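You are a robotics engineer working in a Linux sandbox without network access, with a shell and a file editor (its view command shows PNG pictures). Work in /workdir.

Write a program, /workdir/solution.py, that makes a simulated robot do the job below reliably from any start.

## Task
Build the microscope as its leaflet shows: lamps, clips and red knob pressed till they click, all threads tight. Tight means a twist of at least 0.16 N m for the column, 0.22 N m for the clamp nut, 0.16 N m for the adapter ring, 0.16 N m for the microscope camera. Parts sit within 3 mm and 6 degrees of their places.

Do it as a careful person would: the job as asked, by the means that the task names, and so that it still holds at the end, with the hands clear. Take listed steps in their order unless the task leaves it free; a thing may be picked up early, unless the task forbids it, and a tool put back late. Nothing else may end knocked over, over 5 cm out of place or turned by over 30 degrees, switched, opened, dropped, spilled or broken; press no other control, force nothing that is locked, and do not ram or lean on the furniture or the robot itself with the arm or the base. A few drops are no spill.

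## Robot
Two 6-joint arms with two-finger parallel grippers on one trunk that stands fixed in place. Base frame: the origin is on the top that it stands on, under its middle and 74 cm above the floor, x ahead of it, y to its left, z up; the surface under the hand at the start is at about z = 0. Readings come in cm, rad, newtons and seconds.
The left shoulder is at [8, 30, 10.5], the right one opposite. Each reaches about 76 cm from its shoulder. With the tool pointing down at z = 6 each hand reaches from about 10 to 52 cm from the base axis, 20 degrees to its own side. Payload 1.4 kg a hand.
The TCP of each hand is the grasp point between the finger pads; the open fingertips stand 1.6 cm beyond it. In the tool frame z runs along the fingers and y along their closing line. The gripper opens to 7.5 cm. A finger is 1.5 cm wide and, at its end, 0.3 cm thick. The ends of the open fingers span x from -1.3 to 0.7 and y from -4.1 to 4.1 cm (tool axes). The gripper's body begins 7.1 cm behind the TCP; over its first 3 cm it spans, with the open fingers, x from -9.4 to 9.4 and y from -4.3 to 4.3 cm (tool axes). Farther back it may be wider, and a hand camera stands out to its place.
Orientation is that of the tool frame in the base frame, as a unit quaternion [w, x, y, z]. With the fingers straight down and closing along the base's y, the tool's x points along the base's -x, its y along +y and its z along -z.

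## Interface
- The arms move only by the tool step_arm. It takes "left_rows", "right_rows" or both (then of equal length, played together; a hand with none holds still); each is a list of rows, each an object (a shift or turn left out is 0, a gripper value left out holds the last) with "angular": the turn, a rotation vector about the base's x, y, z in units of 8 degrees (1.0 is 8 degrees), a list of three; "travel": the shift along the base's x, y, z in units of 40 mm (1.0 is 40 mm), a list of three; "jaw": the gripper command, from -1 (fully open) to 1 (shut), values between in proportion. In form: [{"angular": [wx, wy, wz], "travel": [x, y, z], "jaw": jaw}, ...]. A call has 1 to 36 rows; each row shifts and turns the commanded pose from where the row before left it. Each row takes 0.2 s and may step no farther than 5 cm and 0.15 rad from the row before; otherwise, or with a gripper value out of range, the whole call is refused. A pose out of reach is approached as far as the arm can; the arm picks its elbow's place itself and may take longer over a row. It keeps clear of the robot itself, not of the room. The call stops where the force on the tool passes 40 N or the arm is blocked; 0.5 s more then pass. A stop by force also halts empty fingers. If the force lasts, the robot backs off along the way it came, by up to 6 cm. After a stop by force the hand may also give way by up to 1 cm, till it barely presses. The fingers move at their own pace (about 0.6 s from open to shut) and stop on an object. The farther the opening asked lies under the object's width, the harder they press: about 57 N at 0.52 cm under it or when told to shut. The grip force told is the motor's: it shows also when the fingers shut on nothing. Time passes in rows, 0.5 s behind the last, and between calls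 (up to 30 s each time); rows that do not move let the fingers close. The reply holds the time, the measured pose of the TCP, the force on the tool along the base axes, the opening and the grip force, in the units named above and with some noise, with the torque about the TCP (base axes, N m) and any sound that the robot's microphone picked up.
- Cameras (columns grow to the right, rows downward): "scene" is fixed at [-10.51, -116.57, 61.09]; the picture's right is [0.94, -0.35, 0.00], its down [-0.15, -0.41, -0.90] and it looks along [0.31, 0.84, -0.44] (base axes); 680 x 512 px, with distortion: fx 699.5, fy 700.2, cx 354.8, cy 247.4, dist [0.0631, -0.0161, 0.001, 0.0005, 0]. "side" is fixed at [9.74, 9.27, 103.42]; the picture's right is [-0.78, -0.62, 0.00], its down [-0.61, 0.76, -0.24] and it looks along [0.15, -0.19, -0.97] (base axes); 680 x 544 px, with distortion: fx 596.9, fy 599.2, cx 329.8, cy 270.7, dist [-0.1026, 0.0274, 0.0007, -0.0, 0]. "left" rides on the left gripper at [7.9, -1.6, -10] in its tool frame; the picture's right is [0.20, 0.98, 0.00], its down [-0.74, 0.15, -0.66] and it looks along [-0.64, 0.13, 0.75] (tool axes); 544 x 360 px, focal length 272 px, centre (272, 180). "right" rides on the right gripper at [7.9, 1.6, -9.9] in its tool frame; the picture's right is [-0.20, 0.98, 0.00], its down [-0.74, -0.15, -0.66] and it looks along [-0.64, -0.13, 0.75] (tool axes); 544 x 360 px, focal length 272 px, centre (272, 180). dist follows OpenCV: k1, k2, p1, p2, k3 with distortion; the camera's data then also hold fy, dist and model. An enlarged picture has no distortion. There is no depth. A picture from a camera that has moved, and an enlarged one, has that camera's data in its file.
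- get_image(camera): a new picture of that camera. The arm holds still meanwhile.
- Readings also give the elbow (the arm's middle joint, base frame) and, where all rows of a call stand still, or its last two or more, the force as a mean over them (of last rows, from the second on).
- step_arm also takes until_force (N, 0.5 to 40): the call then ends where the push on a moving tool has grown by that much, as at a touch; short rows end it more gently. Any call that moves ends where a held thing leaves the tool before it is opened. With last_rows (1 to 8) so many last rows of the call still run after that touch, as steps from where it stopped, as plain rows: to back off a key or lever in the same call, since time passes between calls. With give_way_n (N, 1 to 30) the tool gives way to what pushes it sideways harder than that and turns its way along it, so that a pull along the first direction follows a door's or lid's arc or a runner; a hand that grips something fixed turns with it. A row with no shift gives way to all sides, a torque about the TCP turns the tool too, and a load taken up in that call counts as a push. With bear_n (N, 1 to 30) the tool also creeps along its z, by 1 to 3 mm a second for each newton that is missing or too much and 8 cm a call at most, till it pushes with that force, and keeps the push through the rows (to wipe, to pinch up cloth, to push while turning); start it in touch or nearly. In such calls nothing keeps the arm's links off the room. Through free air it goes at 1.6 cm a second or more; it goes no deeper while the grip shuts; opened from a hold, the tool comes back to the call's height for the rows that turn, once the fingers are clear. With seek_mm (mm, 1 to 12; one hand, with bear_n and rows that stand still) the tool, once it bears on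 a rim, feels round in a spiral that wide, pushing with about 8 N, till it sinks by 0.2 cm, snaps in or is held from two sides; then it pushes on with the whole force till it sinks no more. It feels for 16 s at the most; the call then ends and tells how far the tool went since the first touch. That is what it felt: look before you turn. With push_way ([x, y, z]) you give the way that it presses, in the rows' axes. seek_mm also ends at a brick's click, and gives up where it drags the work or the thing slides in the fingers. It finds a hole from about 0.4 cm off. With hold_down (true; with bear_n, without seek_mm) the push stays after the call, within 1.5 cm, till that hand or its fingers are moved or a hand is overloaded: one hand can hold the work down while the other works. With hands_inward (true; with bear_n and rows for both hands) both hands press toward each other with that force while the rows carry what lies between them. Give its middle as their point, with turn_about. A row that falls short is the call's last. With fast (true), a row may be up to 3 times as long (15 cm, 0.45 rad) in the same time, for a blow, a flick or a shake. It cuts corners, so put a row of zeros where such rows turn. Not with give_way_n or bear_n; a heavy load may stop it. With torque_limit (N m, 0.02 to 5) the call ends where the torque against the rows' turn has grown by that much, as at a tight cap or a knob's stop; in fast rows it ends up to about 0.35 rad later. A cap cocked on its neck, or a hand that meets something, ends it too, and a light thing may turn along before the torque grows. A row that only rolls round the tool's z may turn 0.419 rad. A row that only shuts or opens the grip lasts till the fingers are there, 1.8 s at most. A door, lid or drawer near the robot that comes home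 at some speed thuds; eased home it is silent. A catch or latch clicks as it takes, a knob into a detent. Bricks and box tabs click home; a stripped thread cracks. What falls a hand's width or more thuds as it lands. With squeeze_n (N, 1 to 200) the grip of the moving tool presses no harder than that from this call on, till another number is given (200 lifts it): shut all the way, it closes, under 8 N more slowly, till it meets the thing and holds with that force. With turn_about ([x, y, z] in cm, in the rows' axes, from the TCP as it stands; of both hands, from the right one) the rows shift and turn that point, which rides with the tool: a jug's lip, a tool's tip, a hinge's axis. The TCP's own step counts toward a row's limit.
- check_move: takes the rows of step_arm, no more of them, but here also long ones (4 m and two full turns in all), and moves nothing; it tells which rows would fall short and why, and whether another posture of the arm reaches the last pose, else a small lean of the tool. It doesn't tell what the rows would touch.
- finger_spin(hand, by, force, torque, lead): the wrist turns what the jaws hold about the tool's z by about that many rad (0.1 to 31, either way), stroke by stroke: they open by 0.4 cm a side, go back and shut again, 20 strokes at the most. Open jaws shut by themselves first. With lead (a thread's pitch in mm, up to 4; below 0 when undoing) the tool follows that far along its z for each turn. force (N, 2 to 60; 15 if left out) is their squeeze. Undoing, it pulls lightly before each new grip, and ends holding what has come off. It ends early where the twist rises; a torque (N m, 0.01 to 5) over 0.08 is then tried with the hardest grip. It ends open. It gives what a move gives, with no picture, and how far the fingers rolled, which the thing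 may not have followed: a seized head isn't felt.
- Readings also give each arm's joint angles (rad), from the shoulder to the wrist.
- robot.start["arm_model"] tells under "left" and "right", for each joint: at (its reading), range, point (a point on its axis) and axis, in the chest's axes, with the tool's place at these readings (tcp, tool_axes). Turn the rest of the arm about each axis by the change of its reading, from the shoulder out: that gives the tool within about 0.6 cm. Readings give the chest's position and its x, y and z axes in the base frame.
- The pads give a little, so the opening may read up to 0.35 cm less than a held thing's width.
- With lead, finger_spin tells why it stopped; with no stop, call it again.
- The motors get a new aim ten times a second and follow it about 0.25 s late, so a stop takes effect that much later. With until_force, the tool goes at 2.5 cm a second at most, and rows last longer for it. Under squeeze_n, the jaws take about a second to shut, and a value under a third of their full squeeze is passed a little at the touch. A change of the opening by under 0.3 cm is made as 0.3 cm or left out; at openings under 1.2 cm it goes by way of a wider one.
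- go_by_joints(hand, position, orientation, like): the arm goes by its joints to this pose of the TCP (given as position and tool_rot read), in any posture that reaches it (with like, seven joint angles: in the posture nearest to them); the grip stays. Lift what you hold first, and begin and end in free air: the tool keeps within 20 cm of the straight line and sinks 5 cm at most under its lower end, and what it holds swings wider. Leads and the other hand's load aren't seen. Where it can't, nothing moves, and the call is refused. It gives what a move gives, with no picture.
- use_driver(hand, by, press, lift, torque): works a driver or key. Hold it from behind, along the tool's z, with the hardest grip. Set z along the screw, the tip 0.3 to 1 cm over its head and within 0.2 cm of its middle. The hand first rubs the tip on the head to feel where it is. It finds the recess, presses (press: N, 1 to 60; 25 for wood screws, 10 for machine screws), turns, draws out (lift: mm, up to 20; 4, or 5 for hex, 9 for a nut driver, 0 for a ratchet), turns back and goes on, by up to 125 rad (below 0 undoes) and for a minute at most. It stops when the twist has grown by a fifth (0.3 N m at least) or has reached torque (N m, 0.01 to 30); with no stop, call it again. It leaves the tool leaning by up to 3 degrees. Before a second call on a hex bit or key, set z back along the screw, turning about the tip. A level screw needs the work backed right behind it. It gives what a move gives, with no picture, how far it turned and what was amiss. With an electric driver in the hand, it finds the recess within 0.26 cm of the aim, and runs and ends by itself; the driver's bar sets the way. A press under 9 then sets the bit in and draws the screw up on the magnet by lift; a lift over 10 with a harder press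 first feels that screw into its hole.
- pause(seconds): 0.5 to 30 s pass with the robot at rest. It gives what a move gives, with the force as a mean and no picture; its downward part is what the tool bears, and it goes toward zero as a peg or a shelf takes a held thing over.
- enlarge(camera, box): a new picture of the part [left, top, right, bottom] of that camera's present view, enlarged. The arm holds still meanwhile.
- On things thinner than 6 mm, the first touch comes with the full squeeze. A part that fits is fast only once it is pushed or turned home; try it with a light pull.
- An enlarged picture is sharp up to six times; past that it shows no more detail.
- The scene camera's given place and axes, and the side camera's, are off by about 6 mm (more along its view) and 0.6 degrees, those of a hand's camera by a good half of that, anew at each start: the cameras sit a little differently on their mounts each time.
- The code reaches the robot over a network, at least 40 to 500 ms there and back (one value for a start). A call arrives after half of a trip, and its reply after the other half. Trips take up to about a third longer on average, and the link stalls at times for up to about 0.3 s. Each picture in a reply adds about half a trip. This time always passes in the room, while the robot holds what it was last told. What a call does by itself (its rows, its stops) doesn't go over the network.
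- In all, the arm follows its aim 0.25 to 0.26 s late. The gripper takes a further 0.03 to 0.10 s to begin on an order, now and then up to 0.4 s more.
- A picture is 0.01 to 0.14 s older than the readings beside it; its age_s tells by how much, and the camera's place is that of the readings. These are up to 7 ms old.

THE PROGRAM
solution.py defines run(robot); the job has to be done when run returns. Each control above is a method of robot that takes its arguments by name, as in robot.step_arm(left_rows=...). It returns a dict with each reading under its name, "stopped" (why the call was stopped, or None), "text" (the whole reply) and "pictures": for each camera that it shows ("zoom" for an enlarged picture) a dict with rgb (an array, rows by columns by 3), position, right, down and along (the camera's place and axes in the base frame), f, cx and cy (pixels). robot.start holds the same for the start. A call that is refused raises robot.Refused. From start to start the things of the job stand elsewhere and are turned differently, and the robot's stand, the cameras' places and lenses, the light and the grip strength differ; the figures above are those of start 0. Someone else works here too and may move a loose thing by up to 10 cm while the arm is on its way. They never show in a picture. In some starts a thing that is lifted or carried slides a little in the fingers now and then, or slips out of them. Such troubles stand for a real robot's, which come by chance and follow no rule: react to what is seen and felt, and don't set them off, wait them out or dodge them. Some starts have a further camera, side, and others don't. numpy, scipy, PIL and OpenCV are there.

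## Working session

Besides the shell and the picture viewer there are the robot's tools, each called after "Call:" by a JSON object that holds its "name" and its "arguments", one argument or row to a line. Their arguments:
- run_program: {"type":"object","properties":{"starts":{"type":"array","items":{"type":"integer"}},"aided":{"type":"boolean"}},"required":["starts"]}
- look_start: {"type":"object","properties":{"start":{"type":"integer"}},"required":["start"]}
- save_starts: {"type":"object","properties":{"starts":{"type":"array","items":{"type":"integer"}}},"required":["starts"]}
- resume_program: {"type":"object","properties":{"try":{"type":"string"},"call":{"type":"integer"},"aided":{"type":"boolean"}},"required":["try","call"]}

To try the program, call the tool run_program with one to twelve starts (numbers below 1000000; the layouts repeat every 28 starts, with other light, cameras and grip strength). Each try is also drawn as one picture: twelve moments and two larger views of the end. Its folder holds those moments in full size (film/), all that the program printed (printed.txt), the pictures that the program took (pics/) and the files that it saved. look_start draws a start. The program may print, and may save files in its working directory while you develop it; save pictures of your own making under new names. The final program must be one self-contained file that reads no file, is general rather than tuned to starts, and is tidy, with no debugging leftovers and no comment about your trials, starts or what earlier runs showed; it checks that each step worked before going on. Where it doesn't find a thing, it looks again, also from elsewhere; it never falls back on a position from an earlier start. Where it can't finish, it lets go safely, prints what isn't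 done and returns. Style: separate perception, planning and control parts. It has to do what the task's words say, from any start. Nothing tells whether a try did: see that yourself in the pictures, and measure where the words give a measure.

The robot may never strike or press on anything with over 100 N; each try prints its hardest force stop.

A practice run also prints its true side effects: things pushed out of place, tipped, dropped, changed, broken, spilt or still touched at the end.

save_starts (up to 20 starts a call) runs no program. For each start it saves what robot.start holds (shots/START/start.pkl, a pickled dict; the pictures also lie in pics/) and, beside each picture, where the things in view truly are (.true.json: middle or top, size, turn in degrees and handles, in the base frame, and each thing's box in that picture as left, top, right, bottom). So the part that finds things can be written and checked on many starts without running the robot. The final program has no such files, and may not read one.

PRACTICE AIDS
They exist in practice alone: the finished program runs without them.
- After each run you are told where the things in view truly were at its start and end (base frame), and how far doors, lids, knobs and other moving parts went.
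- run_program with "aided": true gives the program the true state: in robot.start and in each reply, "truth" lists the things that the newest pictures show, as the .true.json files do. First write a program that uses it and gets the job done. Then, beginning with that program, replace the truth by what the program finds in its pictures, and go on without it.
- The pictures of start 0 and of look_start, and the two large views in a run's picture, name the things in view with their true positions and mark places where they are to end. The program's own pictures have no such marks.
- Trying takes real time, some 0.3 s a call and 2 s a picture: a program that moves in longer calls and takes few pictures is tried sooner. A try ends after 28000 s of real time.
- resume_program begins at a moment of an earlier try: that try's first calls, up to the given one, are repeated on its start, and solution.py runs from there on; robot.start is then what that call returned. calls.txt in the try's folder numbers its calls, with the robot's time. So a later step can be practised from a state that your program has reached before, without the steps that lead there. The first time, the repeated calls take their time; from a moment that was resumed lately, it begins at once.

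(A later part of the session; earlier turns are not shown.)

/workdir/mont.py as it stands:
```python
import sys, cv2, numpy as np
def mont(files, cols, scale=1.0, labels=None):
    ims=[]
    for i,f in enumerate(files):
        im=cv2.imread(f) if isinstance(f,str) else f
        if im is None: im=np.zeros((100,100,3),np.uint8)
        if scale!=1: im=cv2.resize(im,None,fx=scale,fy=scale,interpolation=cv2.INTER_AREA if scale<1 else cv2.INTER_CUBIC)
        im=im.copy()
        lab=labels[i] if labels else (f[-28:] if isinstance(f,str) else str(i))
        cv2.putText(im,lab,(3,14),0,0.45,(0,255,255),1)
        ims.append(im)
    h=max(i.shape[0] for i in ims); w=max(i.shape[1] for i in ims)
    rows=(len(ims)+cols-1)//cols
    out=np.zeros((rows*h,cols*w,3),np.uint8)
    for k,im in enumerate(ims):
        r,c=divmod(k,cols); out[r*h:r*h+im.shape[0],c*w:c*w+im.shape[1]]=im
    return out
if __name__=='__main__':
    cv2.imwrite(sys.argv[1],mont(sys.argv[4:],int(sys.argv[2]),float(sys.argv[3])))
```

```bash
cd /workdir && cat src/c_kit.py
```

```text
from b_solids import *

# =====================================================================================
# The kit.  Each part's origin is where its main axis meets its seat; z is up, and
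# seen from the front of the microscope x points right and y away.
# =====================================================================================

COLUMN_AT, STAGE_AT, KNOB_AT = (0.0, 7.5), (0.0, -2.5), (5.8, -8.5)
CLIPS_AT, LAMPS_AT = ((-2.2, 1.8), (2.2, 1.8)), ((-5.8, 4.2), (5.8, 4.2))
TRAY_LAMPS, TRAY_CLIPS = ((-7.25, 2.25), (-2.5, 2.25)), ((2.5, 3.25), (7.0, 3.25))
TRAY_WASHER, TRAY_PLATE, TRAY_MONITOR, TRAY_COLUMN = (-6.2, -5.4), (2.0, -7.0), (3.0, 8.4), (-7.15, 8.1)
ARM_LENGTH = 10.0

SHAPES = {
    "base": Shape(
        slab((-8, 8), (-11, 11), (0.48, 2.0), 1.49, WHITE, 0.18),
        tube(3.05, 3.57, (2.0, 2.3), SLATE, STAGE_AT, 0.14),
        rod(1.7, (2.0, 2.58), STEEL, COLUMN_AT, 0.05), rod(0.48, (2.58, 4.05), STEEL, COLUMN_AT, 0.1),
        rod(0.8, (2.0, 2.28), STEEL, KNOB_AT), rod(0.3, (2.28, 3.32), STEEL, KNOB_AT, 0.12),
        *[tube(0.32, 0.8, (2.0, 3.19), BLACK, at, 0.12) for at in LAMPS_AT],
        *[tube(0.22, 0.6, (2.0, 2.87), STEEL, at, 0.1) for at in CLIPS_AT]),
    "tray": Shape(
        slab((-9.5, 9.5), (-10, 10), (0, 0.6), 0.3, WOOD),
        *[tube(0.35, 0.8, (0.6, 1.9), WOOD, at) for at in TRAY_LAMPS],
        *[tube(0.25, 0.59, (0.6, 1.6), WOOD, at) for at in TRAY_CLIPS],
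        rod(1.05, (0.6, 1.5), WOOD, TRAY_WASHER), rod(2.1, (0.6, 1.5), WOOD, TRAY_PLATE)),
    "knob": Shape(rod(1.11, (0, 1.67), RED, bevel=0.14)),
    "plate": Shape(rod(2.99, (0, 0.56), BLACK)),
    "clip": Shape(
        rod(0.58, (0, 1.24), STEEL, bevel=0.1), rod(0.2, (-0.7, 0), STEEL),
        Hull([(x, y, z + dz) for x in (-0.36, 0.36) for y, z in ((-0.4, 0.17), (-4.19, -0.12)) for dz in (-0.01, 0)],
             STEEL)),
    "lamp": Shape(
        rod(0.74, (0, 2.4), BLACK, bevel=0.14), rod(0.3, (-1.0, 0), BRASS), rod(0.26, (2.4, 4.61), BLACK),
        wire((0, 0, 4.61), (0, -0.3, 5.02), 0.26, BLACK), wire((0, -0.3, 5.02), (0, -1.0, 5.31), 0.26, BLACK),
        Lathe([(0, 0), (0.45, 0), (0.74, 0.29), (0.74, 1.98), (0.6, 1.98), (0, 1.98)], BLACK, (0, -1.0, 5.31),
              rot(EX * 120 * DEG), paint={4: WHITE})),
    "column": Shape(Lathe([(0, 0), (1.41, 0), (1.41, 4.97), (1.0, 4.97), (1.0, 17.98), (0.7, 18.28), (0.38, 18.28),
                           (0.38, 19.86), (0.3, 19.98), (0, 19.98)], STEEL)),
    "collar": Shape(tube(1.05, 1.78, (0, 1.18), BLUE)),
    "lamp bracket": Shape(
        tube(1.04, 1.7, (0, 1.96), SLATE), box((-1.0, 1.0), (-6.8, -1.4), (0, 1.12), SLATE),
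        Lathe([(2.28, 0), (3.3, 0), (3.3, 0.95), (3.0, 0.95), (2.86, 0.78), (2.86, 0.28), (2.28, 0.28), (2.28, 0)],
              SLATE, (0, -ARM_LENGTH, 0))),
    "spacer": Shape(tube(1.04, 1.5, (0, 4.47), BLACK)),
    "ring light": Shape(Lathe([(1.5, 0), (2.8, 0), (2.8, 2.19), (2.5, 2.19), (2.1, 2.19), (1.8, 2.19), (1.5, 1.88),
                               (1.5, 0)], WHITE, paint={3: BLACK})),
    "focus arm": Shape(
        tube(1.04, 1.8, (0, 3.96), WHITE), box((-1.48, 1.48), (-7.75, -1.55), (0, 2.93), WHITE),
        tube(1.94, 2.6, (0, 2.96), WHITE, (0, -ARM_LENGTH), 0.17),
        *[Lathe([(0, 1.48), (1.31, 1.48), (1.31, 2.65), (1.16, 2.8), (0, 2.8)], BLACK, (0, -4.5, 1.48),
                rot(EY * s * np.pi / 2)) for s in (-1, 1)]),
    "screen bracket": Shape(
        tube(1.04, 1.7, (0, 1.56), BLACK), box((1.3, 15.43), (-1.15, 1.15), (0, 0.66), BLACK),
        *[box((3.5, 15.43), y, (0.66, 1.76), BLACK) for y in ((-1.15, -0.74), (0.74, 1.15))],
        *[box(x, (-1.15, 1.15), (0.66, 1.76), BLACK) for x in ((3.5, 3.92), (15.02, 15.43))]),
    "washer": Shape(tube(0.45, 1.5, (0, 0.28), BRASS)),
    "nut": Shape(Lathe([(0, 0), (1.19, 0), (1.19, 0.8), (1.8, 0.8), (1.8, 2.08), (1.6, 2.28), (0, 2.28)], BLACK)),
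    "lens": Shape(Lathe([(0, 0), (1.5, 0), (1.5, 1.0), (1.9, 1.42), (1.9, 1.86), (1.9, 2.08), (1.9, 5.97), (2.2, 5.97),
                         (2.2, 6.48), (1.71, 6.48), (1.71, 8.89), (1.21, 8.89), (1.21, 9.34), (1.09, 9.46),
                         (0.9, 9.46), (0, 9.46)], BLACK,
                        paint={4: BRASS, 6: STEEL, 7: STEEL, 8: STEEL, 11: STEEL, 12: STEEL, 13: STEEL})),
    "adapter": Shape(Lathe([(0, 0), (1.8, 0), (1.8, 1.78), (1.21, 1.78), (1.21, 2.23), (1.09, 2.35), (0.9, 2.35),
                            (0, 2.35)], STEEL, paint={6: BLACK})),
    "camera": Shape(
        rod(1.58, (0, 0.95), BLACK), slab((-2.32, 2.32), (-2.32, 2.32), (0.95, 4.18), 0.3, BLUE),
        *[box((-1.7, 1.7), (0.6 * k - 0.11, 0.6 * k + 0.11), (4.18, 4.2), BLACK) for k in np.arange(-2.5, 3)]),
    "monitor": Shape(box((-5.45, 5.45), (-0.7, 0.7), (0, 7.15), STEEL),
                     box((-4.98, 4.98), (-0.72, -0.7), (1.75, 6.75), BLACK)),
}


# How the parts on the tray stand on it, and how the others lie on the table: yaw and its range either way.
ON_TRAY = {
    "plate": upright(*TRAY_PLATE, 1.5), "washer": upright(*TRAY_WASHER, 1.5), "column": upright(*TRAY_COLUMN, 0.6),
    "monitor": upright(*TRAY_MONITOR, 0.8),
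    **{f"lamp {i + 1}": upright(*at, 1.9) for i, at in enumerate(TRAY_LAMPS)},
    **{f"clip {i + 1}": upright(*at, 1.6) for i, at in enumerate(TRAY_CLIPS)}}
ON_TABLE = {"base": (-90, 24), "tray": (-90, 24), "focus arm": (-90, 30), "lamp bracket": (-90, 30),
            "screen bracket": (-90, 36), "ring light": (0, 0), "lens": (0, 0), "camera": (0, 87), "collar": (0, 0),
            "knob": (0, 0), "spacer": (0, 0), "nut": (0, 0), "adapter": (0, 0)}


def kind(name):
    return name.rstrip(" 12")


def shape_of(name):
    return SHAPES[kind(name)]


def is_round(name):
    return all(isinstance(s, Lathe) and np.allclose(s.frame, np.eye(4)) for s in shape_of(name).solids)


def laid_out(name):
    """The poses in which a thing may stand at the start."""
    middle, wide = ON_TABLE[name]
    return [[upright(0, 0, 0, yaw * DEG) for yaw in np.arange(middle - wide, middle + wide + 1, 6)]]


def any_way(name):
    """The poses in which a thing may lie: for each side that it can rest on, its turns about the vertical."""
    skin = shape_of(name).skin(0.3)
    hull, sides = ConvexHull(skin), [-EZ] * (name in ("base", "tray"))
    for corners, plane in zip(skin[hull.simplices] - skin.mean(0), hull.equations) if not sides else ():
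        down = unit((np.hypot(*plane[:2]), 0, plane[2])) if is_round(name) else plane[:3]
        if np.linalg.lstsq(corners.T, plane[:3], rcond=None)[0].min() >= 0 and all(down @ side < 0.94 for side in sides):
            sides.append(down)
    poses = []
    for down in sorted(sides, key=lambda side: side[2]):
        turn = Rotation.align_vectors([-EZ], [down])[0].as_matrix()
        rest = pose(-EZ * (skin @ turn[2]).min() * (name != "base"), turn)
        yaws = [0] if is_round(name) and abs(down[2]) > 0.99 else np.arange(0, 360, 6) * DEG
        poses.append([upright(0, 0, 0, yaw) @ rest for yaw in yaws])
    return poses


# =====================================================================================
# The robot's own shape.  Hand parts are in the tool frame.
# =====================================================================================

OPEN = 7.5
FINGER_TIP = [(0.61, 0, 1.44), (0.61, 0.29, 1.44), (-0.57, 0, 1.44), (-0.57, 0.29, 1.44)]
FINGER_WAIST = [(0.5, 0.04, -0.84), (0.5, 0.73, -0.84), (-2.53, 0.04, -0.84), (-2.53, 0.45, -0.84)]
FINGER_ROOT = [(0.71, 0.38, -5.7), (0.71, 2.49, -5.7), (-7.17, 0.44, -5.7), (-7.17, 1.68, -5.7)]
CAMERA_MOUNT = {
    "left": pose((7.896, -1.64, -10.035), Rotation.from_matrix(np.transpose(
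        [(0.203, 0.9792, 0), (-0.7385, 0.1531, -0.6566), (-0.643, 0.1332, 0.7542)])).as_matrix()),
    "right": pose((7.901, 1.629, -9.914), Rotation.from_matrix(np.transpose(
        [(-0.2027, 0.9792, 0), (-0.7385, -0.1529, -0.6567), (-0.6431, -0.1331, 0.7542)])).as_matrix())}
LINK_RADIUS = 3.6
MAST = Shape(rod(5.0, (0, 8), BLACK), rod(2.8, (8, 60), BLACK))


def camera_stalk(hand):
    return np.array([(-1.6, -0.5 * SIDE[hand], -13.0), (8.9, -1.8 * SIDE[hand], -11.1)])


@lru_cache(64)
def fingers_shape(opening):
    return Shape(*[Hull((np.array(corners) + (0, opening / 2, 0)) * (1, side, 1), BLACK) for side in (-1, 1)
                   for corners in (FINGER_TIP + FINGER_WAIST, FINGER_WAIST + FINGER_ROOT)])


@lru_cache(64)
def palm_shape(opening):
    half = max(4.7, opening / 2 + 2.6)
    return Shape(box((-9.4, 0.9), (-half, half), (-8.5, -5.3), BLACK), rod(2.9, (-19.5, -8.5), BLACK, (-4.4, 0)),
                 box((-9.4, -7.3), (-2, 2), (-11.5, -8.5), BLACK))


@lru_cache(2)
def camera_shape(hand):
    root, end = camera_stalk(hand)
    return Shape(wire(root, end, 0.7, BLACK), wire(end - (1.5, 0, 0), end + (1.5, 0, 0), 1.8, BLACK))


@lru_cache(8)
def link_shape(length):
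    return Shape(rod(LINK_RADIUS, (-3, length + 3), BLACK))


def skeleton(hand, q):
    """The tool's pose, and points along the arm: foot, shoulder, elbow, wrist, knuckle and the end of its motor."""
    tool, points, axes = chain(hand, q)
    return tool, np.vstack([points[:5], points[4] + 6.2 * SIDE[hand] * axes[4]])


def link_things(hand, q):
    """The links of an arm as (shape, place) pairs."""
    points = skeleton(hand, q)[1]
    return [(link_shape(round(np.linalg.norm(b - a))), frame_along(a, b)) for a, b in zip(points, points[1:])]
```

```bash
cd /workdir && python dev/ov.py 036 1005 1006 1018 1021 && cat src/f_find.py
```

```text
from e_belief import *

# =====================================================================================
# Perception, part 3: searching a picture for a thing whose place is not known.
# =====================================================================================

PICTURE, FOCAL = np.array([544, 360]), 272.4
WORK_AREA = ((9.0, 53.0), (-58.0, 37.0))


class Paint:
    """Spots on a shape and round it, with the colour that the shape has there."""

    def __init__(self, view, shape, place, around=(), most=14):
        eye, middle = view.camera[:3, 3], apply(place, shape.middle)
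        corners = view.project(apply(place, shape.skin(1.0)))
        low, high = corners.min(0), corners.max(0)
        step = np.sqrt(np.prod(high - low)) / 36
        grid = np.stack(np.meshgrid(*[np.arange(a - 6 * step, b + 6 * step, step) for a, b in zip(low, high)]), -1)
        rays = view.rays(grid.reshape(-1, 2))
        length, which, colour = cast([(shape, place), *around], eye, rays)
        tone = np.log(colour + 25).astype(np.float32)
        picture, own, near = tone.reshape(*grid.shape[:2], 3), (which == 0).reshape(grid.shape[:2]), np.ones((3, 3), np.uint8)
        even = (cv2.dilate(picture, near) - cv2.erode(picture, near)).max(2) < 0.3
        inner = np.flatnonzero(cv2.erode(np.uint8(own), near) & even)
        apart = cv2.distanceTransform(np.uint8(~own), cv2.DIST_L2, 3).ravel()
        outer = np.flatnonzero((apart > 2.5) & (apart < 4.5) & (which < 0))
        hue = np.round((tone[inner, 0] - tone[inner, 2]) / 0.8) + 5 * (colour[inner].max(1) < 90)
        groups = sorted([inner[hue == h] for h in np.unique(hue)], key=len, reverse=True)
        groups = [g for g in groups if len(g) > 0.03 * len(inner)]
        random = np.random.default_rng(0)
        groups = [random.permutation(g)[:most if i == 0 else most // 3] for i, g in enumerate(groups)]
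        groups.append(random.permutation(outer)[:most // 2])
        spots = np.concatenate(groups)
        depth = np.where(which[spots] == 0, length[spots], np.linalg.norm(middle - eye))
        self.points = apply(inv(place), eye + depth[:, None] * rays[spots])
        self.group = np.repeat(np.arange(len(groups)), [len(g) for g in groups])
        self.tone, self.around = tone[spots], self.group == len(groups) - 1
        self.tone[self.around] = np.median(tone[groups[0]], axis=0)

    def agreement(self, view, pixels, free):
        """How well, from 0 to 1, the picture has these colours at the pixels (..., spot, 2) that are free."""
        miss = view.sample(pixels) - self.tone
        light = miss.mean(-1)
        hue = ((miss - light[..., None]) ** 2).sum(-1) / (0.17 + 0.3 * self.tone.std(1)) ** 2
        like = np.exp(-0.5 * (hue + (np.maximum(np.abs(light + 0.05) - 0.3, 0) / 0.2) ** 2))
        shares = [((like * free)[..., self.group == g].sum(-1) + 0.25) / (free[..., self.group == g].sum(-1) + 0.5)
                  for g in range(self.group.max() + 1)]
        merit = shares[0] * (1 - 0.5 * shares[-1])
        for share in shares[1:-1] if self.around.any() else ():
            merit = merit * (0.5 + 0.5 * share)
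        return merit


def free_map(view, things):
    """A coarse picture that is 1 where no thing is in the way."""
    grid = np.stack(np.meshgrid(*[np.arange(2, n, 4) for n in view.size]), -1)
    free = cast(things, view.camera[:3, 3], view.rays(grid.reshape(-1, 2)))[1] < 0
    return cv2.erode(np.uint8(free.reshape(grid.shape[:2])), np.ones((2, 2)))


def is_free(view, free, pixels):
    cells = np.clip((pixels + 0.5) * free.shape[::-1] / view.size, 0, np.subtract(free.shape[::-1], 1)).astype(int)
    return view.inside(pixels, 1) & (free[cells[..., 1], cells[..., 0]] > 0)


def scan(view, shape, rests, area, free, most=3):
    """The likeliest places of a shape in a view; rests are the poses that it may have over a point of the table."""
    eye = view.camera[:3, 3]
    size = np.ptp(apply(rests[0], shape.skin(1.0)), axis=0)
    step = max(0.05 * size[:2].max(), 0.18)
    spots = np.stack(np.meshgrid(*[np.arange(*span, step) for span in area], [0.0]), -1).reshape(-1, 3)
    lifted = spots + EZ * apply(rests[0], shape.middle)[2]
    spots = spots[is_free(view, free, view.project(lifted)) & (unit(eye - lifted)[:, 2] > 0.35)]
    if not len(spots):
        return []
    rests = [shifted(rest, -apply(rest, shape.middle) * (1, 1, 0)) for rest in rests]
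    small = view.reduced(int(np.clip(0.9 * step / view.pixel_size(np.median(spots, axis=0)), 1, 6)))
    tiles = np.unique(np.round(unit(eye - spots)[:, :2] / np.clip(2.6 / size[2], 0.3, 3)), axis=0, return_inverse=True)[1].ravel()
    hopes = []
    for tile in range(tiles.max() + 1):
        some = spots[tiles == tile]
        for index, rest in enumerate(rests):
            if index % 6 == 0:
                paint = Paint(view, shape, shifted(rests[min(index + 3, len(rests) - 1)], some.mean(0)))
            pixels = small.project(apply(rest, paint.points) + some[:, None])
            shown = is_free(small, free, pixels)
            merit = paint.agreement(small, pixels, shown) * np.minimum(shown.mean(1) / 0.7, 1) ** 2
            hopes += [(merit[i], index, some[i]) for i in np.argsort(-merit)[:600] if merit[i] > 0.15]
    bunches = {}
    for merit, index, spot in sorted(hopes, key=lambda hope: -hope[0])[:4000]:
        bunches.setdefault((index // 6, *np.round(spot[:2] / 7)), []).append((merit, shifted(rests[index], spot)))
    peaks = []
    for bunch in [bunch[:200] for bunch in bunches.values()][:14]:
        outline = Outline(small, shape, bunch[0][1], most=80)
        if len(outline.points) >= 12:
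            pixels = small.project(np.array([apply(place, outline.points) for _, place in bunch]))
            merits = outline.response(pixels).mean(1) * np.sqrt([merit for merit, _ in bunch])
            peaks.append((merits.max(), bunch[merits.argmax()][1]))
    best = []
    for merit, place in sorted(peaks, key=lambda peak: -peak[0]):
        if all(gap(place, other)[0] > 1.0 or gap(place, other)[1] > 0.4 for _, other in best):
            best.append((merit, place))
    return [place for merit, place in best[:most] if merit > 0.6 * best[0][0]]


def in_plane(place, shift, yaw, height=0.02, tilt=0.15):
    """Covariance of a thing that stands on something level."""
    turn = carry(pose(turn=place[:3, :3].T))
    return turn @ spread((shift, shift, height), (tilt, tilt, yaw)) @ turn.T


def likeness(fit, shape, around=()):
    """How much, from 0 to 1, a fit looks like the thing itself."""
    if fit.count < 20:
        return 0.0
    view, paint = fit.view, Paint(fit.view, shape, fit.place, [*around, *fit.view.hidden_by], 45)
    pixels = view.project(apply(fit.place, paint.points))
    skin = apply(fit.place, shape.skin(1.0))
    skin = skin[thinned(len(skin), 150)]
    shown = view.inside(view.project(skin)).mean() * share_seen(view.camera[:3, 3], skin, [*around, *view.hidden_by])
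    return (fit.share * np.sqrt(paint.agreement(view, pixels, view.inside(pixels)))
            * min(1, shown / (0.6 if shape.reach > 10 else 0.8)))


class Eyes:
    """Takes pictures with the hands' cameras and keeps the belief in step with them."""

    def __init__(self, robot, belief):
        self.robot, self.belief, self.hints = robot, belief, {}

    def view(self, picture, hand):
        belief = self.belief
        return View(picture, hand, belief.place(hand + " eye"), self.in_the_way(hand))

    def in_the_way(self, hand):
        """What a hand's camera sees of the robot."""
        belief = self.belief
        own_arm = link_things(hand, belief.errors[hand].true_joints())[:2]
        return [*belief.hand_things(hand), *own_arm, *belief.arm_things(OTHER[hand]), (MAST, np.eye(4))]

    def picture(self, hand):
        return self.view(self.robot.get_image(camera=hand)["pictures"][hand], hand)

    def close_up(self, hand, points, margin=1.0):
        """An enlarged picture round some points."""
        local = apply(inv(self.belief.place(hand + " eye")), points)
        pixels = PICTURE / 2 + FOCAL * local[:, :2] / np.maximum(local[:, 2:], 1)
        size = np.ptp(pixels, axis=0) + 2 * margin * FOCAL / max(local[:, 2].min(), 5)
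        size = PICTURE * np.clip((size / PICTURE).max(), 1 / 5, 1)
        if size[0] > 0.8 * PICTURE[0]:
            return self.picture(hand)
        corner = np.clip((pixels.min(0) + pixels.max(0) - size) / 2, 0, PICTURE - size)
        reply = self.robot.enlarge(camera=hand, box=[int(a) for a in (*corner, *(corner + size))])
        return self.view(reply["pictures"]["zoom"], hand)

    def fit(self, view, name, shape=None, **options):
        belief, eye = self.belief, view.hand + " eye"
        view.camera = belief.place(eye)
        view.hidden_by = self.in_the_way(view.hand)
        if name.endswith("fingers"):
            view.hidden_by = view.hidden_by[1:]
        return Fit(view, shape or shape_of(name), belief.place(name), belief.doubt(name, eye),
                   belief.things([name]), **options)

    def accept(self, name, fit):
        view = fit.view
        self.belief.fuse(name, view.hand + " eye", inv(view.camera) @ fit.place, fit.information, fit.pull)

    def measure(self, view, name, least=0.62):
        """Fit a known thing in a view and take the result in if it is sound."""
        fit = self.fit(view, name)
        fit.sound = fit.count >= 25 and fit.share >= least and fit.surprise < 5.5
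        if fit.sound:
            self.accept(name, fit)
        return fit

    def measure_fingers(self, view):
        name, opening = view.hand + " fingers", self.belief.opening[view.hand]
        fit = self.fit(view, name, fingers_shape(round(opening, 2)), rim_only=True)
        if fit.share > 0.75 and fit.surprise < 5.5:
            self.accept(name, fit)

    def measure_all(self, view):
        """Fit the known things that a view shows fairly large, the surest first."""
        belief = self.belief
        shown = [name for name in belief.names()
                 if view.inside(view.project(apply(belief.place(name), shape_of(name).middle)), -20)
                 and shape_of(name).reach > 12 * view.pixel_size(belief.place(name)[:3, 3])]
        return {name: self.measure(view, name, 0.7) for name in sorted(shown, key=lambda n: -shape_of(n).reach)}

    def search(self, view, name, poses, sure=0.62):
        """Look for a thing all over the table in a view; an unsure sighting is kept as a hint."""
        belief, eye = self.belief, view.hand + " eye"
        shape, others, trials = belief.with_fittings(name), belief.things(), []
        view.camera = belief.place(eye)
        free = free_map(view, view.hidden_by + others)
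        for place in [place for rests in poses for place in scan(view, shape, rests, WORK_AREA, free)]:
            if not any(other.distance(at, apply(place, shape.skin(1.0)), 0) < -0.35 for other, at in others):
                belief.put(name, place, in_plane(place, 0.1 * shape.reach + 0.2, 4))
                fit = Fit(view, shape, place, belief.doubt(name, eye), others)
                trials.append((likeness(fit, shape, others), fit, place))
                belief.forget(name)
        merit, fit, place = max(trials, key=lambda trial: trial[0], default=(0, None, None))
        if merit > max(0.3, self.hints.get(name, (0,))[0]):
            self.hints[name] = merit, apply(fit.place, shape.middle)
        if merit < sure:
            return False
        place = turned(place, EZ * rotvec(fit.place @ inv(place))[2], place[:3, 3])
        place[:2, 3] = fit.place[:2, 3]
        belief.put(name, place, in_plane(place, 5, 8))
        self.accept(name, fit)
        self.hints.pop(name, None)
        return True
```

View /workdir/v/a.png

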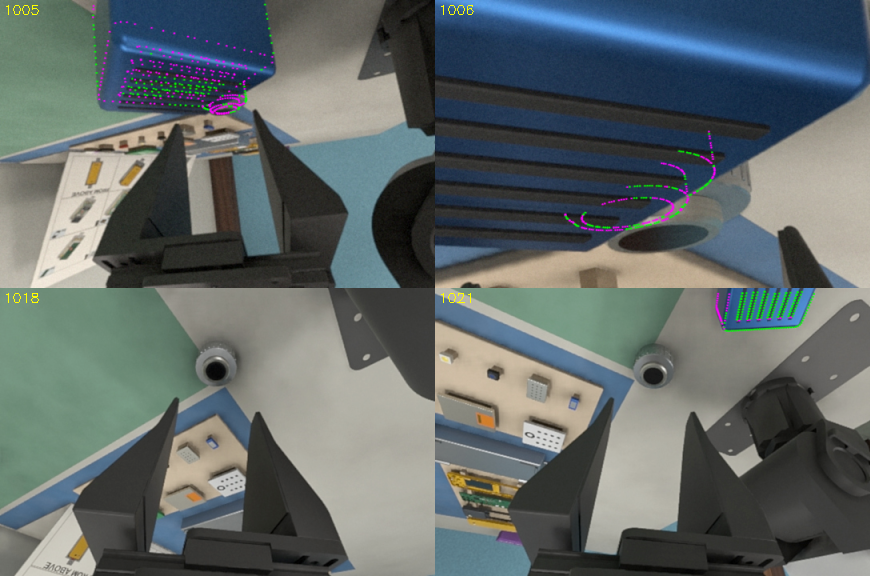

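```bash
cd /workdir && cat src/h_grasp.py
```

```text
from g_plan import *

# =====================================================================================
# Planning, part 2: where each part belongs, and how to hold it on its way there.
# =====================================================================================

PAD = np.array([(x, 0, z) for x in np.arange(-2.5, 0.6, 0.1) for z in np.arange(-0.8, 1.45, 0.1)
                if x > -0.57 - 0.86 * (1.44 - z)])
LEANS = np.arange(-84, 91, 7) * DEG


class Grip:
    """Two opposite faces of a part: their distance, the heights they span, and the fingertips' height.

    Flat faces are met with the hand heading along them; round ones (along is None) from any side.
    A spare grip serves to move the part about or to steady it, but not to put it home.  All is told in a frame that
    is the part's own one turned by some angle about x."""

    def __init__(self, width, span, tip, at=(0, 0), along=None, leeway=0, cost=0.0, spare=False, tipped=0):
        self.width, self.span, self.tip, self.at, self.cost, self.spare = width, span, tip, at, cost, spare
        self.frame = pose(turn=rot(EX * tipped * DEG))
        self.middle = apply(self.frame, (*at, tip + 0.5))
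        self.opening, self.ajar = min(width + 1.3, OPEN), min(width + 0.9, OPEN)
        self.round_about = self.opening if along is None else OPEN
        self.headings = DEG * (np.arange(0, 360, 12) if along is None else
                               np.add.outer((along, along + 180), np.arange(-leeway, leeway + 1, 12)).ravel())

    def tool(self, heading, lean):
        """The tool's pose in the part's frame."""
        turn = tool_turn(heading, lean)
        pad = PAD @ turn.T
        height = pad[:, 2] - pad[:, 2].min() + self.tip
        middle = pad[(height >= self.span[0]) & (height <= self.span[1])].mean(0)
        return self.frame @ pose((*(self.at - middle[:2]), self.tip - pad[:, 2].min()), turn)


class Thread:
    """The twist (N m) that makes it tight, a squeeze (N) that slips well above that, and what turns along with it."""

    def __init__(self, tight, squeeze, drags=None):
        self.tight, self.squeeze, self.drags = tight, squeeze, drags


class Part:
    """joint tells how the part is joined to its host, and seat is its pose on that.

    Heights over the seat: depth is where it first meets the host, and rest where it stops before it is pressed or
    screwed; from slide it may go the rest of the way by itself.  The first lead of its way down is a loose fit.
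    lift is how far it has to rise out of its holder, and play how far its yaw may be off (None: any yaw will do).
    sag is how it tilts (degrees about x and y) as long as it isn't clamped."""

    def __init__(self, joint, host, seat, depth, grips, rest=0.0, slide=0.0, lead=0.0, lift=0.0, play=None, weight=0.0,
                 sag=(0, 0), thread=None):
        self.thread = thread
        self.joint, self.host, self.seat, self.depth, self.grips = joint, host, upright(*seat), depth, grips
        self.rest, self.slide, self.lead, self.lift, self.weight = rest, slide, lead, lift, weight
        self.any_yaw, self.play = play is None, np.inf if play is None else play * DEG
        self.sag = pose(EZ * 2.6 * np.hypot(*sag) * DEG, rot(np.r_[sag, 0] * DEG))


def on_stud(z, grips, joint="loose", **options):
    return Part(joint, "base", (*COLUMN_AT, z), 22.56 - z, grips, **options)


def on_shaft(z, grips, **options):
    return on_stud(z, grips, lead=1.7, **options)


def far_ring(width, height, tip):
    return Grip(width, (0, height), tip, (0, -ARM_LENGTH), cost=0.5, spare=True)


PARTS = {
    "knob": Part("click", "base", (*KNOB_AT, 2.28), 1.04, [Grip(2.22, (0, 1.55), 0.4)], rest=0.24),
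    "plate": Part("loose", "base", (*STAGE_AT, 2.0), 0.5, [Grip(5.98, (0, 0.56), -0.1), Grip(5.98, (0, 0.56), 0.25, cost=2)],
                  slide=0.5, lift=0.3),
    **{f"clip {i + 1}": Part("click", "base", (*at, 2.87), 0.7, [Grip(1.14, (0.2, 1.15), 0.42, along=90, leeway=48)],
                             rest=0.1, lift=0.7, play=3) for i, at in enumerate(CLIPS_AT)},
    **{f"lamp {i + 1}": Part("click", "base", (*at, 3.19), 1.0, [Grip(1.5, (0, 2.3), 0.95)], rest=0.2, lift=1.0, play=3)
       for i, at in enumerate(LAMPS_AT)},
    "column": Part("thread", "base", (*COLUMN_AT, 2.58), 1.47,
                   [Grip(2.0, (5, 18), z, cost=0.01 * z) for z in (7, 10, 13, 15.5)], rest=0.6, lift=2.0, weight=3.5,
                   thread=Thread(0.16, 50)),
    "collar": on_shaft(7.57, [Grip(3.56, (0, 1.18), 0.25)], slide=11),
    "lamp bracket": on_shaft(8.77, [Grip(3.4, (0, 1.96), 0.25), far_ring(6.6, 0.95, 0.25)], slide=10, play=0.8,
                             sag=(1.3, 0)),
    "spacer": on_shaft(10.77, [Grip(3.0, (0, 4.47), z) for z in (1.2, 2.6)], slide=8),
    "ring light": Part("loose", "lamp bracket", (0, -ARM_LENGTH, 0.28), 0.67, [Grip(5.6, (0, 2.19), 0.95)]),
    "focus arm": on_shaft(15.27, [Grip(3.6, (0, 3.96), z) for z in (0.8, 2.0)] + [far_ring(5.2, 2.96, 0.8)],
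                          slide=3, play=0.8, weight=2.0, sag=(1.2, 0)),
    "screen bracket": on_shaft(19.27, [Grip(3.4, (0, 1.56), 0.25)]
                               + [Grip(2.3, (0, 1.76), 0.25, (x, 0), 0, spare=True) for x in (7, 9.5, 12)]
                               + [Grip(1.76, (-1.15, 1.15), -1.1, (x, 0.88), 0, spare=True, tipped=90) for x in (11, 13.5)],
                               play=0.8, sag=(0, 6.5)),
    "washer": on_stud(20.87, [Grip(3.0, (0, 0.28), -0.3)], slide=0.9, lift=0.5, sag=(0, 6.5)),
    "nut": on_stud(21.17, [Grip(3.6, (0.8, 2.1), 0.5)], "thread", rest=0.75, thread=Thread(0.22, 33, "screen bracket")),
    "lens": Part("loose", "focus arm", (0, -ARM_LENGTH, -3.01), 5.97, [Grip(3.42, (6.5, 8.89), 6.75)]
                 + [Grip(3.8, (1.45, 3.0), z, spare=True) for z in (-0.4, 0.2, 0.8)] + [Grip(3.0, (0, 1), -0.6, spare=True)],
                 weight=2.0),
    "adapter": Part("thread", "lens", (0, 0, 8.89), 0.57, [Grip(3.6, (0, 1.78), 0.25)], rest=0.35,
                    thread=Thread(0.16, 28)),
    "camera": Part("thread", "adapter", (0, 0, 1.78), 0.57,
                   [Grip(4.64, (0.95, 4.18), z, along=a) for a in (0, 90) for z in (1.2, 2.2)], rest=0.35,
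                   thread=Thread(0.16, 30)),
    "monitor": Part("loose", "screen bracket", (9.47, 0, 0.66), 1.1,
                    [Grip(1.4, (0, 7.15), z, (x, 0), 0, cost=0.05 * abs(x))
                     for x in (-4.3, -2, 2, 4.3) for z in (2.5, 3.5, 4.5, 5.4)], lift=1.5, play=3, weight=1.5),
}


def seat_of(belief, name, z=0.0, yaw=0.0):
    return belief.place(PARTS[name].host) @ PARTS[name].seat @ upright(0, 0, z, yaw)


def least_clearance(room, tools, body, limit=1.0):
    """The least clearance over some tool poses; -1 if one is out of reach."""
    postures = [room.reach(tool) for tool in tools]
    if any(q is None for q in postures):
        return -1.0
    least = limit
    for q in postures:
        least = min(least, room.clearance(q, body, limit))
        if least < 0:
            break
    return least


def way_out(room, tool, body, length=4.5):
    """The pose at the end of the freest straight way out from a tool pose, or None."""
    here, back = least_clearance(room, [tool], body), -tool[:3, 2]
    best, most = None, 0.0
    for far in (length, 0.6 * length, 1.6 * length):
        for way in (back, EZ, unit(back + EZ), unit(back * (1, 1, 0)), unit(back * (1, 1, 0.3))):
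            tools = [shifted(tool, s * way) for s in np.linspace(0, far, 2 + int(far / 0.8))[1:]]
            end = least_clearance(room, tools[-1:], body, 1.6) if way.any() else -1
            if end > most + 0.1 and least_clearance(room, tools, body) > min(here - 0.08, 0.35):
                best, most = tools[-1], end
        if most > 1.2:
            break
    return best if most > 0.5 else None


class Putting:
    """How a held part is brought home: its yaw on the seat, how far it slides by itself, and a cost."""

    def __init__(self, room, name, grip, hold, yaw):
        part, self.yaw, self.cost = PARTS[name], yaw, np.inf
        self.tool = seat_of(room.belief, name, 0, yaw) @ hold
        shut, ajar = (hand_body(room.hand, round(min(grip.width + more, OPEN), 1)) for more in (0, 0.9))
        clear = least_clearance(room, [shifted(self.tool, EZ * (part.depth + 1.0))], shut)
        heights = np.linspace(part.depth, 0, 2 + int(part.depth / 0.8)) if part.slide > 1 else (part.depth, part.slide)
        self.slide = np.inf
        for height in heights if clear > 0.15 else ():
            here = least_clearance(room, [shifted(self.tool, EZ * height)], ajar)
            if here < (0.5 if height > part.slide > 1 or self.slide <= part.slide else 0.03):
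                break
            self.slide, clear = height, min(clear, here)
        if self.slide <= part.slide:
            room_left = min(joint_room(room.reach(shifted(self.tool, EZ * z))) for z in (self.slide, part.depth + 1.0))
            self.cost = (tight_cost(clear) + 0.15 * self.slide + 4 * max(0, 0.2 - room_left)
                         + press_cost(room, part, self.tool))


def tight_cost(clearance):
    return 0.25 / (clearance + 0.1)


def press_cost(room, part, tool):
    """A press is firmest where it leaves the soft wrist unloaded."""
    q = room.reach(tool) if part.joint == "click" else None
    return 0.0 if q is None else 8 * np.linalg.norm(weight_torques(room.hand, q)[3:])


def puttings(room, name, grip, hold):
    """The ways to put a part home that is held so (the tool's pose in its frame), the best first."""
    yaws = [] if grip.spare else np.arange(0, 360, 12) * DEG if PARTS[name].any_yaw else [0.0]
    return sorted([p for p in (Putting(room, name, grip, hold, yaw) for yaw in yaws) if p.cost < np.inf],
                  key=lambda p: p.cost)


class Taking:
    """One way for a hand to hold a part."""

    def __init__(self, hand, grip, heading, lean):
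        self.hand, self.grip, self.heading, self.lean = hand, grip, heading, lean
        self.hold, self.body = grip.tool(heading, lean), hand_body(hand, round(grip.opening, 1))

    def cost_at(self, room, place, lift):
        """The cost of taking the part at a place and lifting it; infinite where that can't be done."""
        low, high = room.reach(place @ self.hold), room.reach(shifted(place @ self.hold, EZ * lift))
        clear = -1 if low is None or high is None else room.clearance(low, self.body, 0.6)
        if clear < 0.1:
            return np.inf
        return (tight_cost(clear) + self.grip.cost + 0.5 * abs(self.lean - 20 * DEG) + 4 * max(0, 0.2 - joint_room(high))
                + 0.1 * np.abs(low[4:] - (np.pi / 2, 0)).sum())


@lru_cache(4)
def all_takings(name):
    """The holds in which the open hand is clear of the part itself."""
    takings = [Taking(hand, grip, heading, lean)
               for hand in SIDE for grip in PARTS[name].grips for lean in LEANS for heading in grip.headings]
    return [t for t in takings if shape_of(name).distance(inv(t.hold), t.body.points, 0.5) > 0.3]


def ranked(pairs):
    """The (cost, choice) pairs that are possible, the cheapest first."""
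    return sorted([pair for pair in pairs if pair[0] < np.inf], key=lambda pair: pair[0])


class Planner:
    """Chooses how to get one part from where it is to its seat."""

    def __init__(self, belief, name):
        self.belief, self.name, self.part, self.onward = belief, name, PARTS[name], {}
        self.rooms = {hand: Room(belief, hand, other_arm=False) for hand in SIDE}
        self.without = {hand: Room(belief, hand, [name], other_arm=False) for hand in SIDE}

    def onward_cost(self, taking):
        key = taking.hand, taking.grip, taking.lean, self.part.any_yaw or taking.heading
        if key not in self.onward:
            ways = puttings(self.without[taking.hand], self.name, taking.grip, taking.hold)
            self.onward[key] = ways[0].cost if ways else np.inf
        return self.onward[key]

    def pickings(self, lift):
        place = self.belief.place(self.name)
        return ranked((t.cost_at(self.rooms[t.hand], place, lift), t) for t in all_takings(self.name))

    def direct(self):
        """Holds that serve from where the part lies all the way to its seat."""
        return ranked((cost + self.onward_cost(t), t) for cost, t in self.pickings(self.part.lift + 1.5))

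    def first_holds(self, spots):
        """The holds to start with, those that need no change of hold first."""
        yield from self.direct()[:25]
        for cost, way in self.detours(self.pickings(self.part.lift + 1.5), spots)[:25]:
            yield cost, way.first

    def in_place(self):
        """Holds for setting right a part that is on its host already."""
        seat = seat_of(self.belief, self.name, 0, self.part.any_yaw * yaw_of(self.belief.local[self.name]))
        return ranked((cost + t.cost_at(self.without[t.hand], seat, 0) - 0.12 * np.hypot(*t.grip.at)
                       + press_cost(self.without[t.hand], self.part, seat @ t.hold), t) for cost, t in self.pickings(0))

    def finals(self, most, lowest=-np.inf):
        """Some good holds for putting the part home, in which no point of the hand is below a height on the part."""
        takings = [t for t in all_takings(self.name) if apply(t.hold, t.body.points)[:, 2].min() > lowest]
        return some_of(ranked((self.onward_cost(t), t) for t in takings), most)

    def best_at(self, choices, place, lift):
        return ranked((cost + t.cost_at(self.without[t.hand], place, lift), t) for cost, t in choices)

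    def partners(self, first, finals):
        return [(cost, t) for cost, t in finals if t.hand != first.hand and hands_apart(first, t) > 2.4]

    def by_table(self, firsts, seconds, spots):
        """Ways to set the part aside with one of the first holds, so that it can be taken with one of the second."""
        firsts, found = some_of(firsts, 40), []
        skin, tree = shape_of(self.name).skin(1.0), self.without["left"].trees[0][0]
        for spot in spots if seconds else ():
            for yaw in np.arange(0, 360, 30) * DEG:
                place = upright(*spot, 0, yaw)
                if tree.query(apply(place, skin), distance_upper_bound=4)[0].min() > 3:
                    down = self.best_at(firsts, place, 3)
                    up = self.best_at(seconds, place, 3) if down else []
                    found += [(down[0][0] + up[0][0] + 2 / len(up), Detour(down[0][1], place))] if up else []
            if len(found) > 25:
                break
        return found

    def by_hand(self, firsts):
        """Ways to pass the part from one of the first holds to the other hand."""
        finals, found, random = self.finals(12), [], np.random.default_rng(0)
        partners = {first: self.partners(first, finals) for _, first in firsts}
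        firsts = [(cost, first) for cost, first in firsts if partners[first]]
        for _ in range(2000 if firsts else 0):
            place = upright(*random.uniform((16, -32, 6, 0), (42, 26, 18, 2 * np.pi)))
            place = place @ pose(turn=rot(EY * random.uniform(-0.6, 0.6)))
            for cost, first in self.best_at([firsts[i] for i in random.permutation(len(firsts))[:6]], place, 1)[:1]:
                for more, final in self.best_at(partners[first], place, 1)[:1]:
                    postures = {t.hand: joints_for(t.hand, place @ t.hold) for t in (first, final)}
                    bodies = {t.hand: t.body.holding(shape_of(self.name), inv(t.hold)) for t in (first, final)}
                    if min(arms_apart(self.belief, postures),
                           *[self.without[hand].clearance(postures[hand], bodies[hand]) for hand in SIDE]) > 2.0:
                        found.append((cost + more + 0.3 * tilt_of(place), Detour(first, place, final)))
            if len(found) > 25:
                break
        return found

    def detours(self, firsts, spots):
        """Ways to get from one of the first holds to a final one, if need be by table and then from hand to hand."""
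        found = self.by_table(firsts, self.finals(90, 0.13), spots) + self.by_hand(firsts)
        if not found:
            finals = self.finals(6)
            givers = [(0.0, t) for t in all_takings(self.name) if abs(t.lean - 0.2) < 0.5 and self.partners(t, finals)]
            found = self.by_table(firsts, [givers[i] for i in thinned(len(givers), 90)], spots)
        return ranked(found)


class Detour:
    """A change of hold: the first hold brings the part to a place, on the table or within the taker's reach."""

    def __init__(self, first, place, taker=None):
        self.first, self.place, self.taker = first, place, taker


def some_of(choices, most):
    """A sample of the better choices."""
    return [choices[i] for i in thinned(min(len(choices), 5 * most), most)]


def hands_apart(first, second):
    points = apply(inv(first.hold) @ second.hold, second.body.points)
    opening = round(first.grip.opening, 1)
    return min(shape.distance(np.eye(4), points, 5.0)
               for shape in (fingers_shape(opening), palm_shape(opening), camera_shape(first.hand)))


def arms_apart(belief, postures):
    points = np.vstack([apply(place, shape.skin(1.3)) for shape, place in belief.arm_things("left", postures["left"])])
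    return min(shape.distance(place, points, 5.0) for shape, place in belief.arm_things("right", postures["right"]))


class Turning:
    """The longest clockwise stroke that a hand can make round a seated part: its first heading and its length."""

    def __init__(self, room, name, grip, lean):
        self.belief, self.name, self.hand, self.grip, self.lean = room.belief, name, room.hand, grip, lean
        self.body = hand_body(room.hand, round(grip.round_about, 1))
        headings = -np.arange(0, 360, 6) * DEG
        tools = [self.tool(heading) for heading in headings]
        free = [room.reach(tool, 0.1) is not None and room.reach(shifted(tool, EZ), 0.07) is not None
                and least_clearance(room, [tool], self.body) > 0.5 for tool in tools]
        runs = [next((n for n in range(len(free)) if not free[(i + n) % len(free)]), len(free)) for i in range(len(free))]
        self.first, self.length = headings[np.argmax(runs)], min(max(runs) - 1, 24) * 6 * DEG
        self.first -= (max(runs) - 1) * 3 * DEG - self.length / 2

    @property
    def cost(self):
        return self.grip.cost + 0.5 * abs(self.lean - 30 * DEG) - self.length

    def tool(self, heading, height=0.0):
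        return seat_of(self.belief, self.name, height) @ self.grip.tool(heading, self.lean)

    def arc(self, start, end, height=0.0):
        """Tool poses between two angles along the stroke."""
        return [self.tool(self.first - a, height) for a in np.linspace(start, end, 2 + int(abs(end - start) / (7.9 * DEG)))]

    def beside(self, helper):
        """The longest part of the stroke that keeps clear of the other arm in a posture."""
        angles, part = np.arange(0, self.length + 0.01, 12 * DEG), copy(self)
        free = [arms_apart(self.belief, {self.hand: joints_for(self.hand, self.tool(self.first - a)),
                                         OTHER[self.hand]: helper}) > 2.6 for a in angles] + [False]
        runs = [free.index(False, i) - i for i in range(len(angles))]
        if not all(free[:-1]):
            part.first, part.length = self.first - angles[np.argmax(runs)], (max(runs) - 1) * 12 * DEG
        return part


def turnings(belief, name):
    """The ways to turn a part on its thread, the best first."""
    found = []
    for hand in SIDE:
        room = Room(belief, hand, [name], other_arm=False)
        for grip in PARTS[name].grips:
            for lean in LEANS[LEANS > 0]:
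                skin = hand_body(hand, round(grip.round_about, 1)).points
                if all(shape_of(name).distance(upright(0, 0, 0, yaw), apply(grip.tool(0, lean), skin), 1.0) > 0.3
                       for yaw in (0, np.pi / 4)):
                    found.append(Turning(room, name, grip, lean))
    return sorted([turning for turning in found if turning.length > 0.5], key=lambda turning: turning.cost)


def steadied_turnings(belief, name):
    """Ways to turn a part, each with a hold of the other hand on what would turn along."""
    held, found = PARTS[name].thread.drags, []
    holds, ways = Planner(belief, held).in_place(), turnings(belief, name)
    for hand in SIDE:
        for cost, taking in some_of([(cost, t) for cost, t in holds if t.hand != hand and t.grip.spare], 14):
            helper = joints_for(taking.hand, belief.place(held) @ taking.hold)
            parts = [way.beside(helper) for way in [way for way in ways if way.hand == hand][:3]]
            found += [(part.cost + 0.3 * cost, (part, taking)) for part in parts if part.length > 0.5]
    return ranked(found)
```

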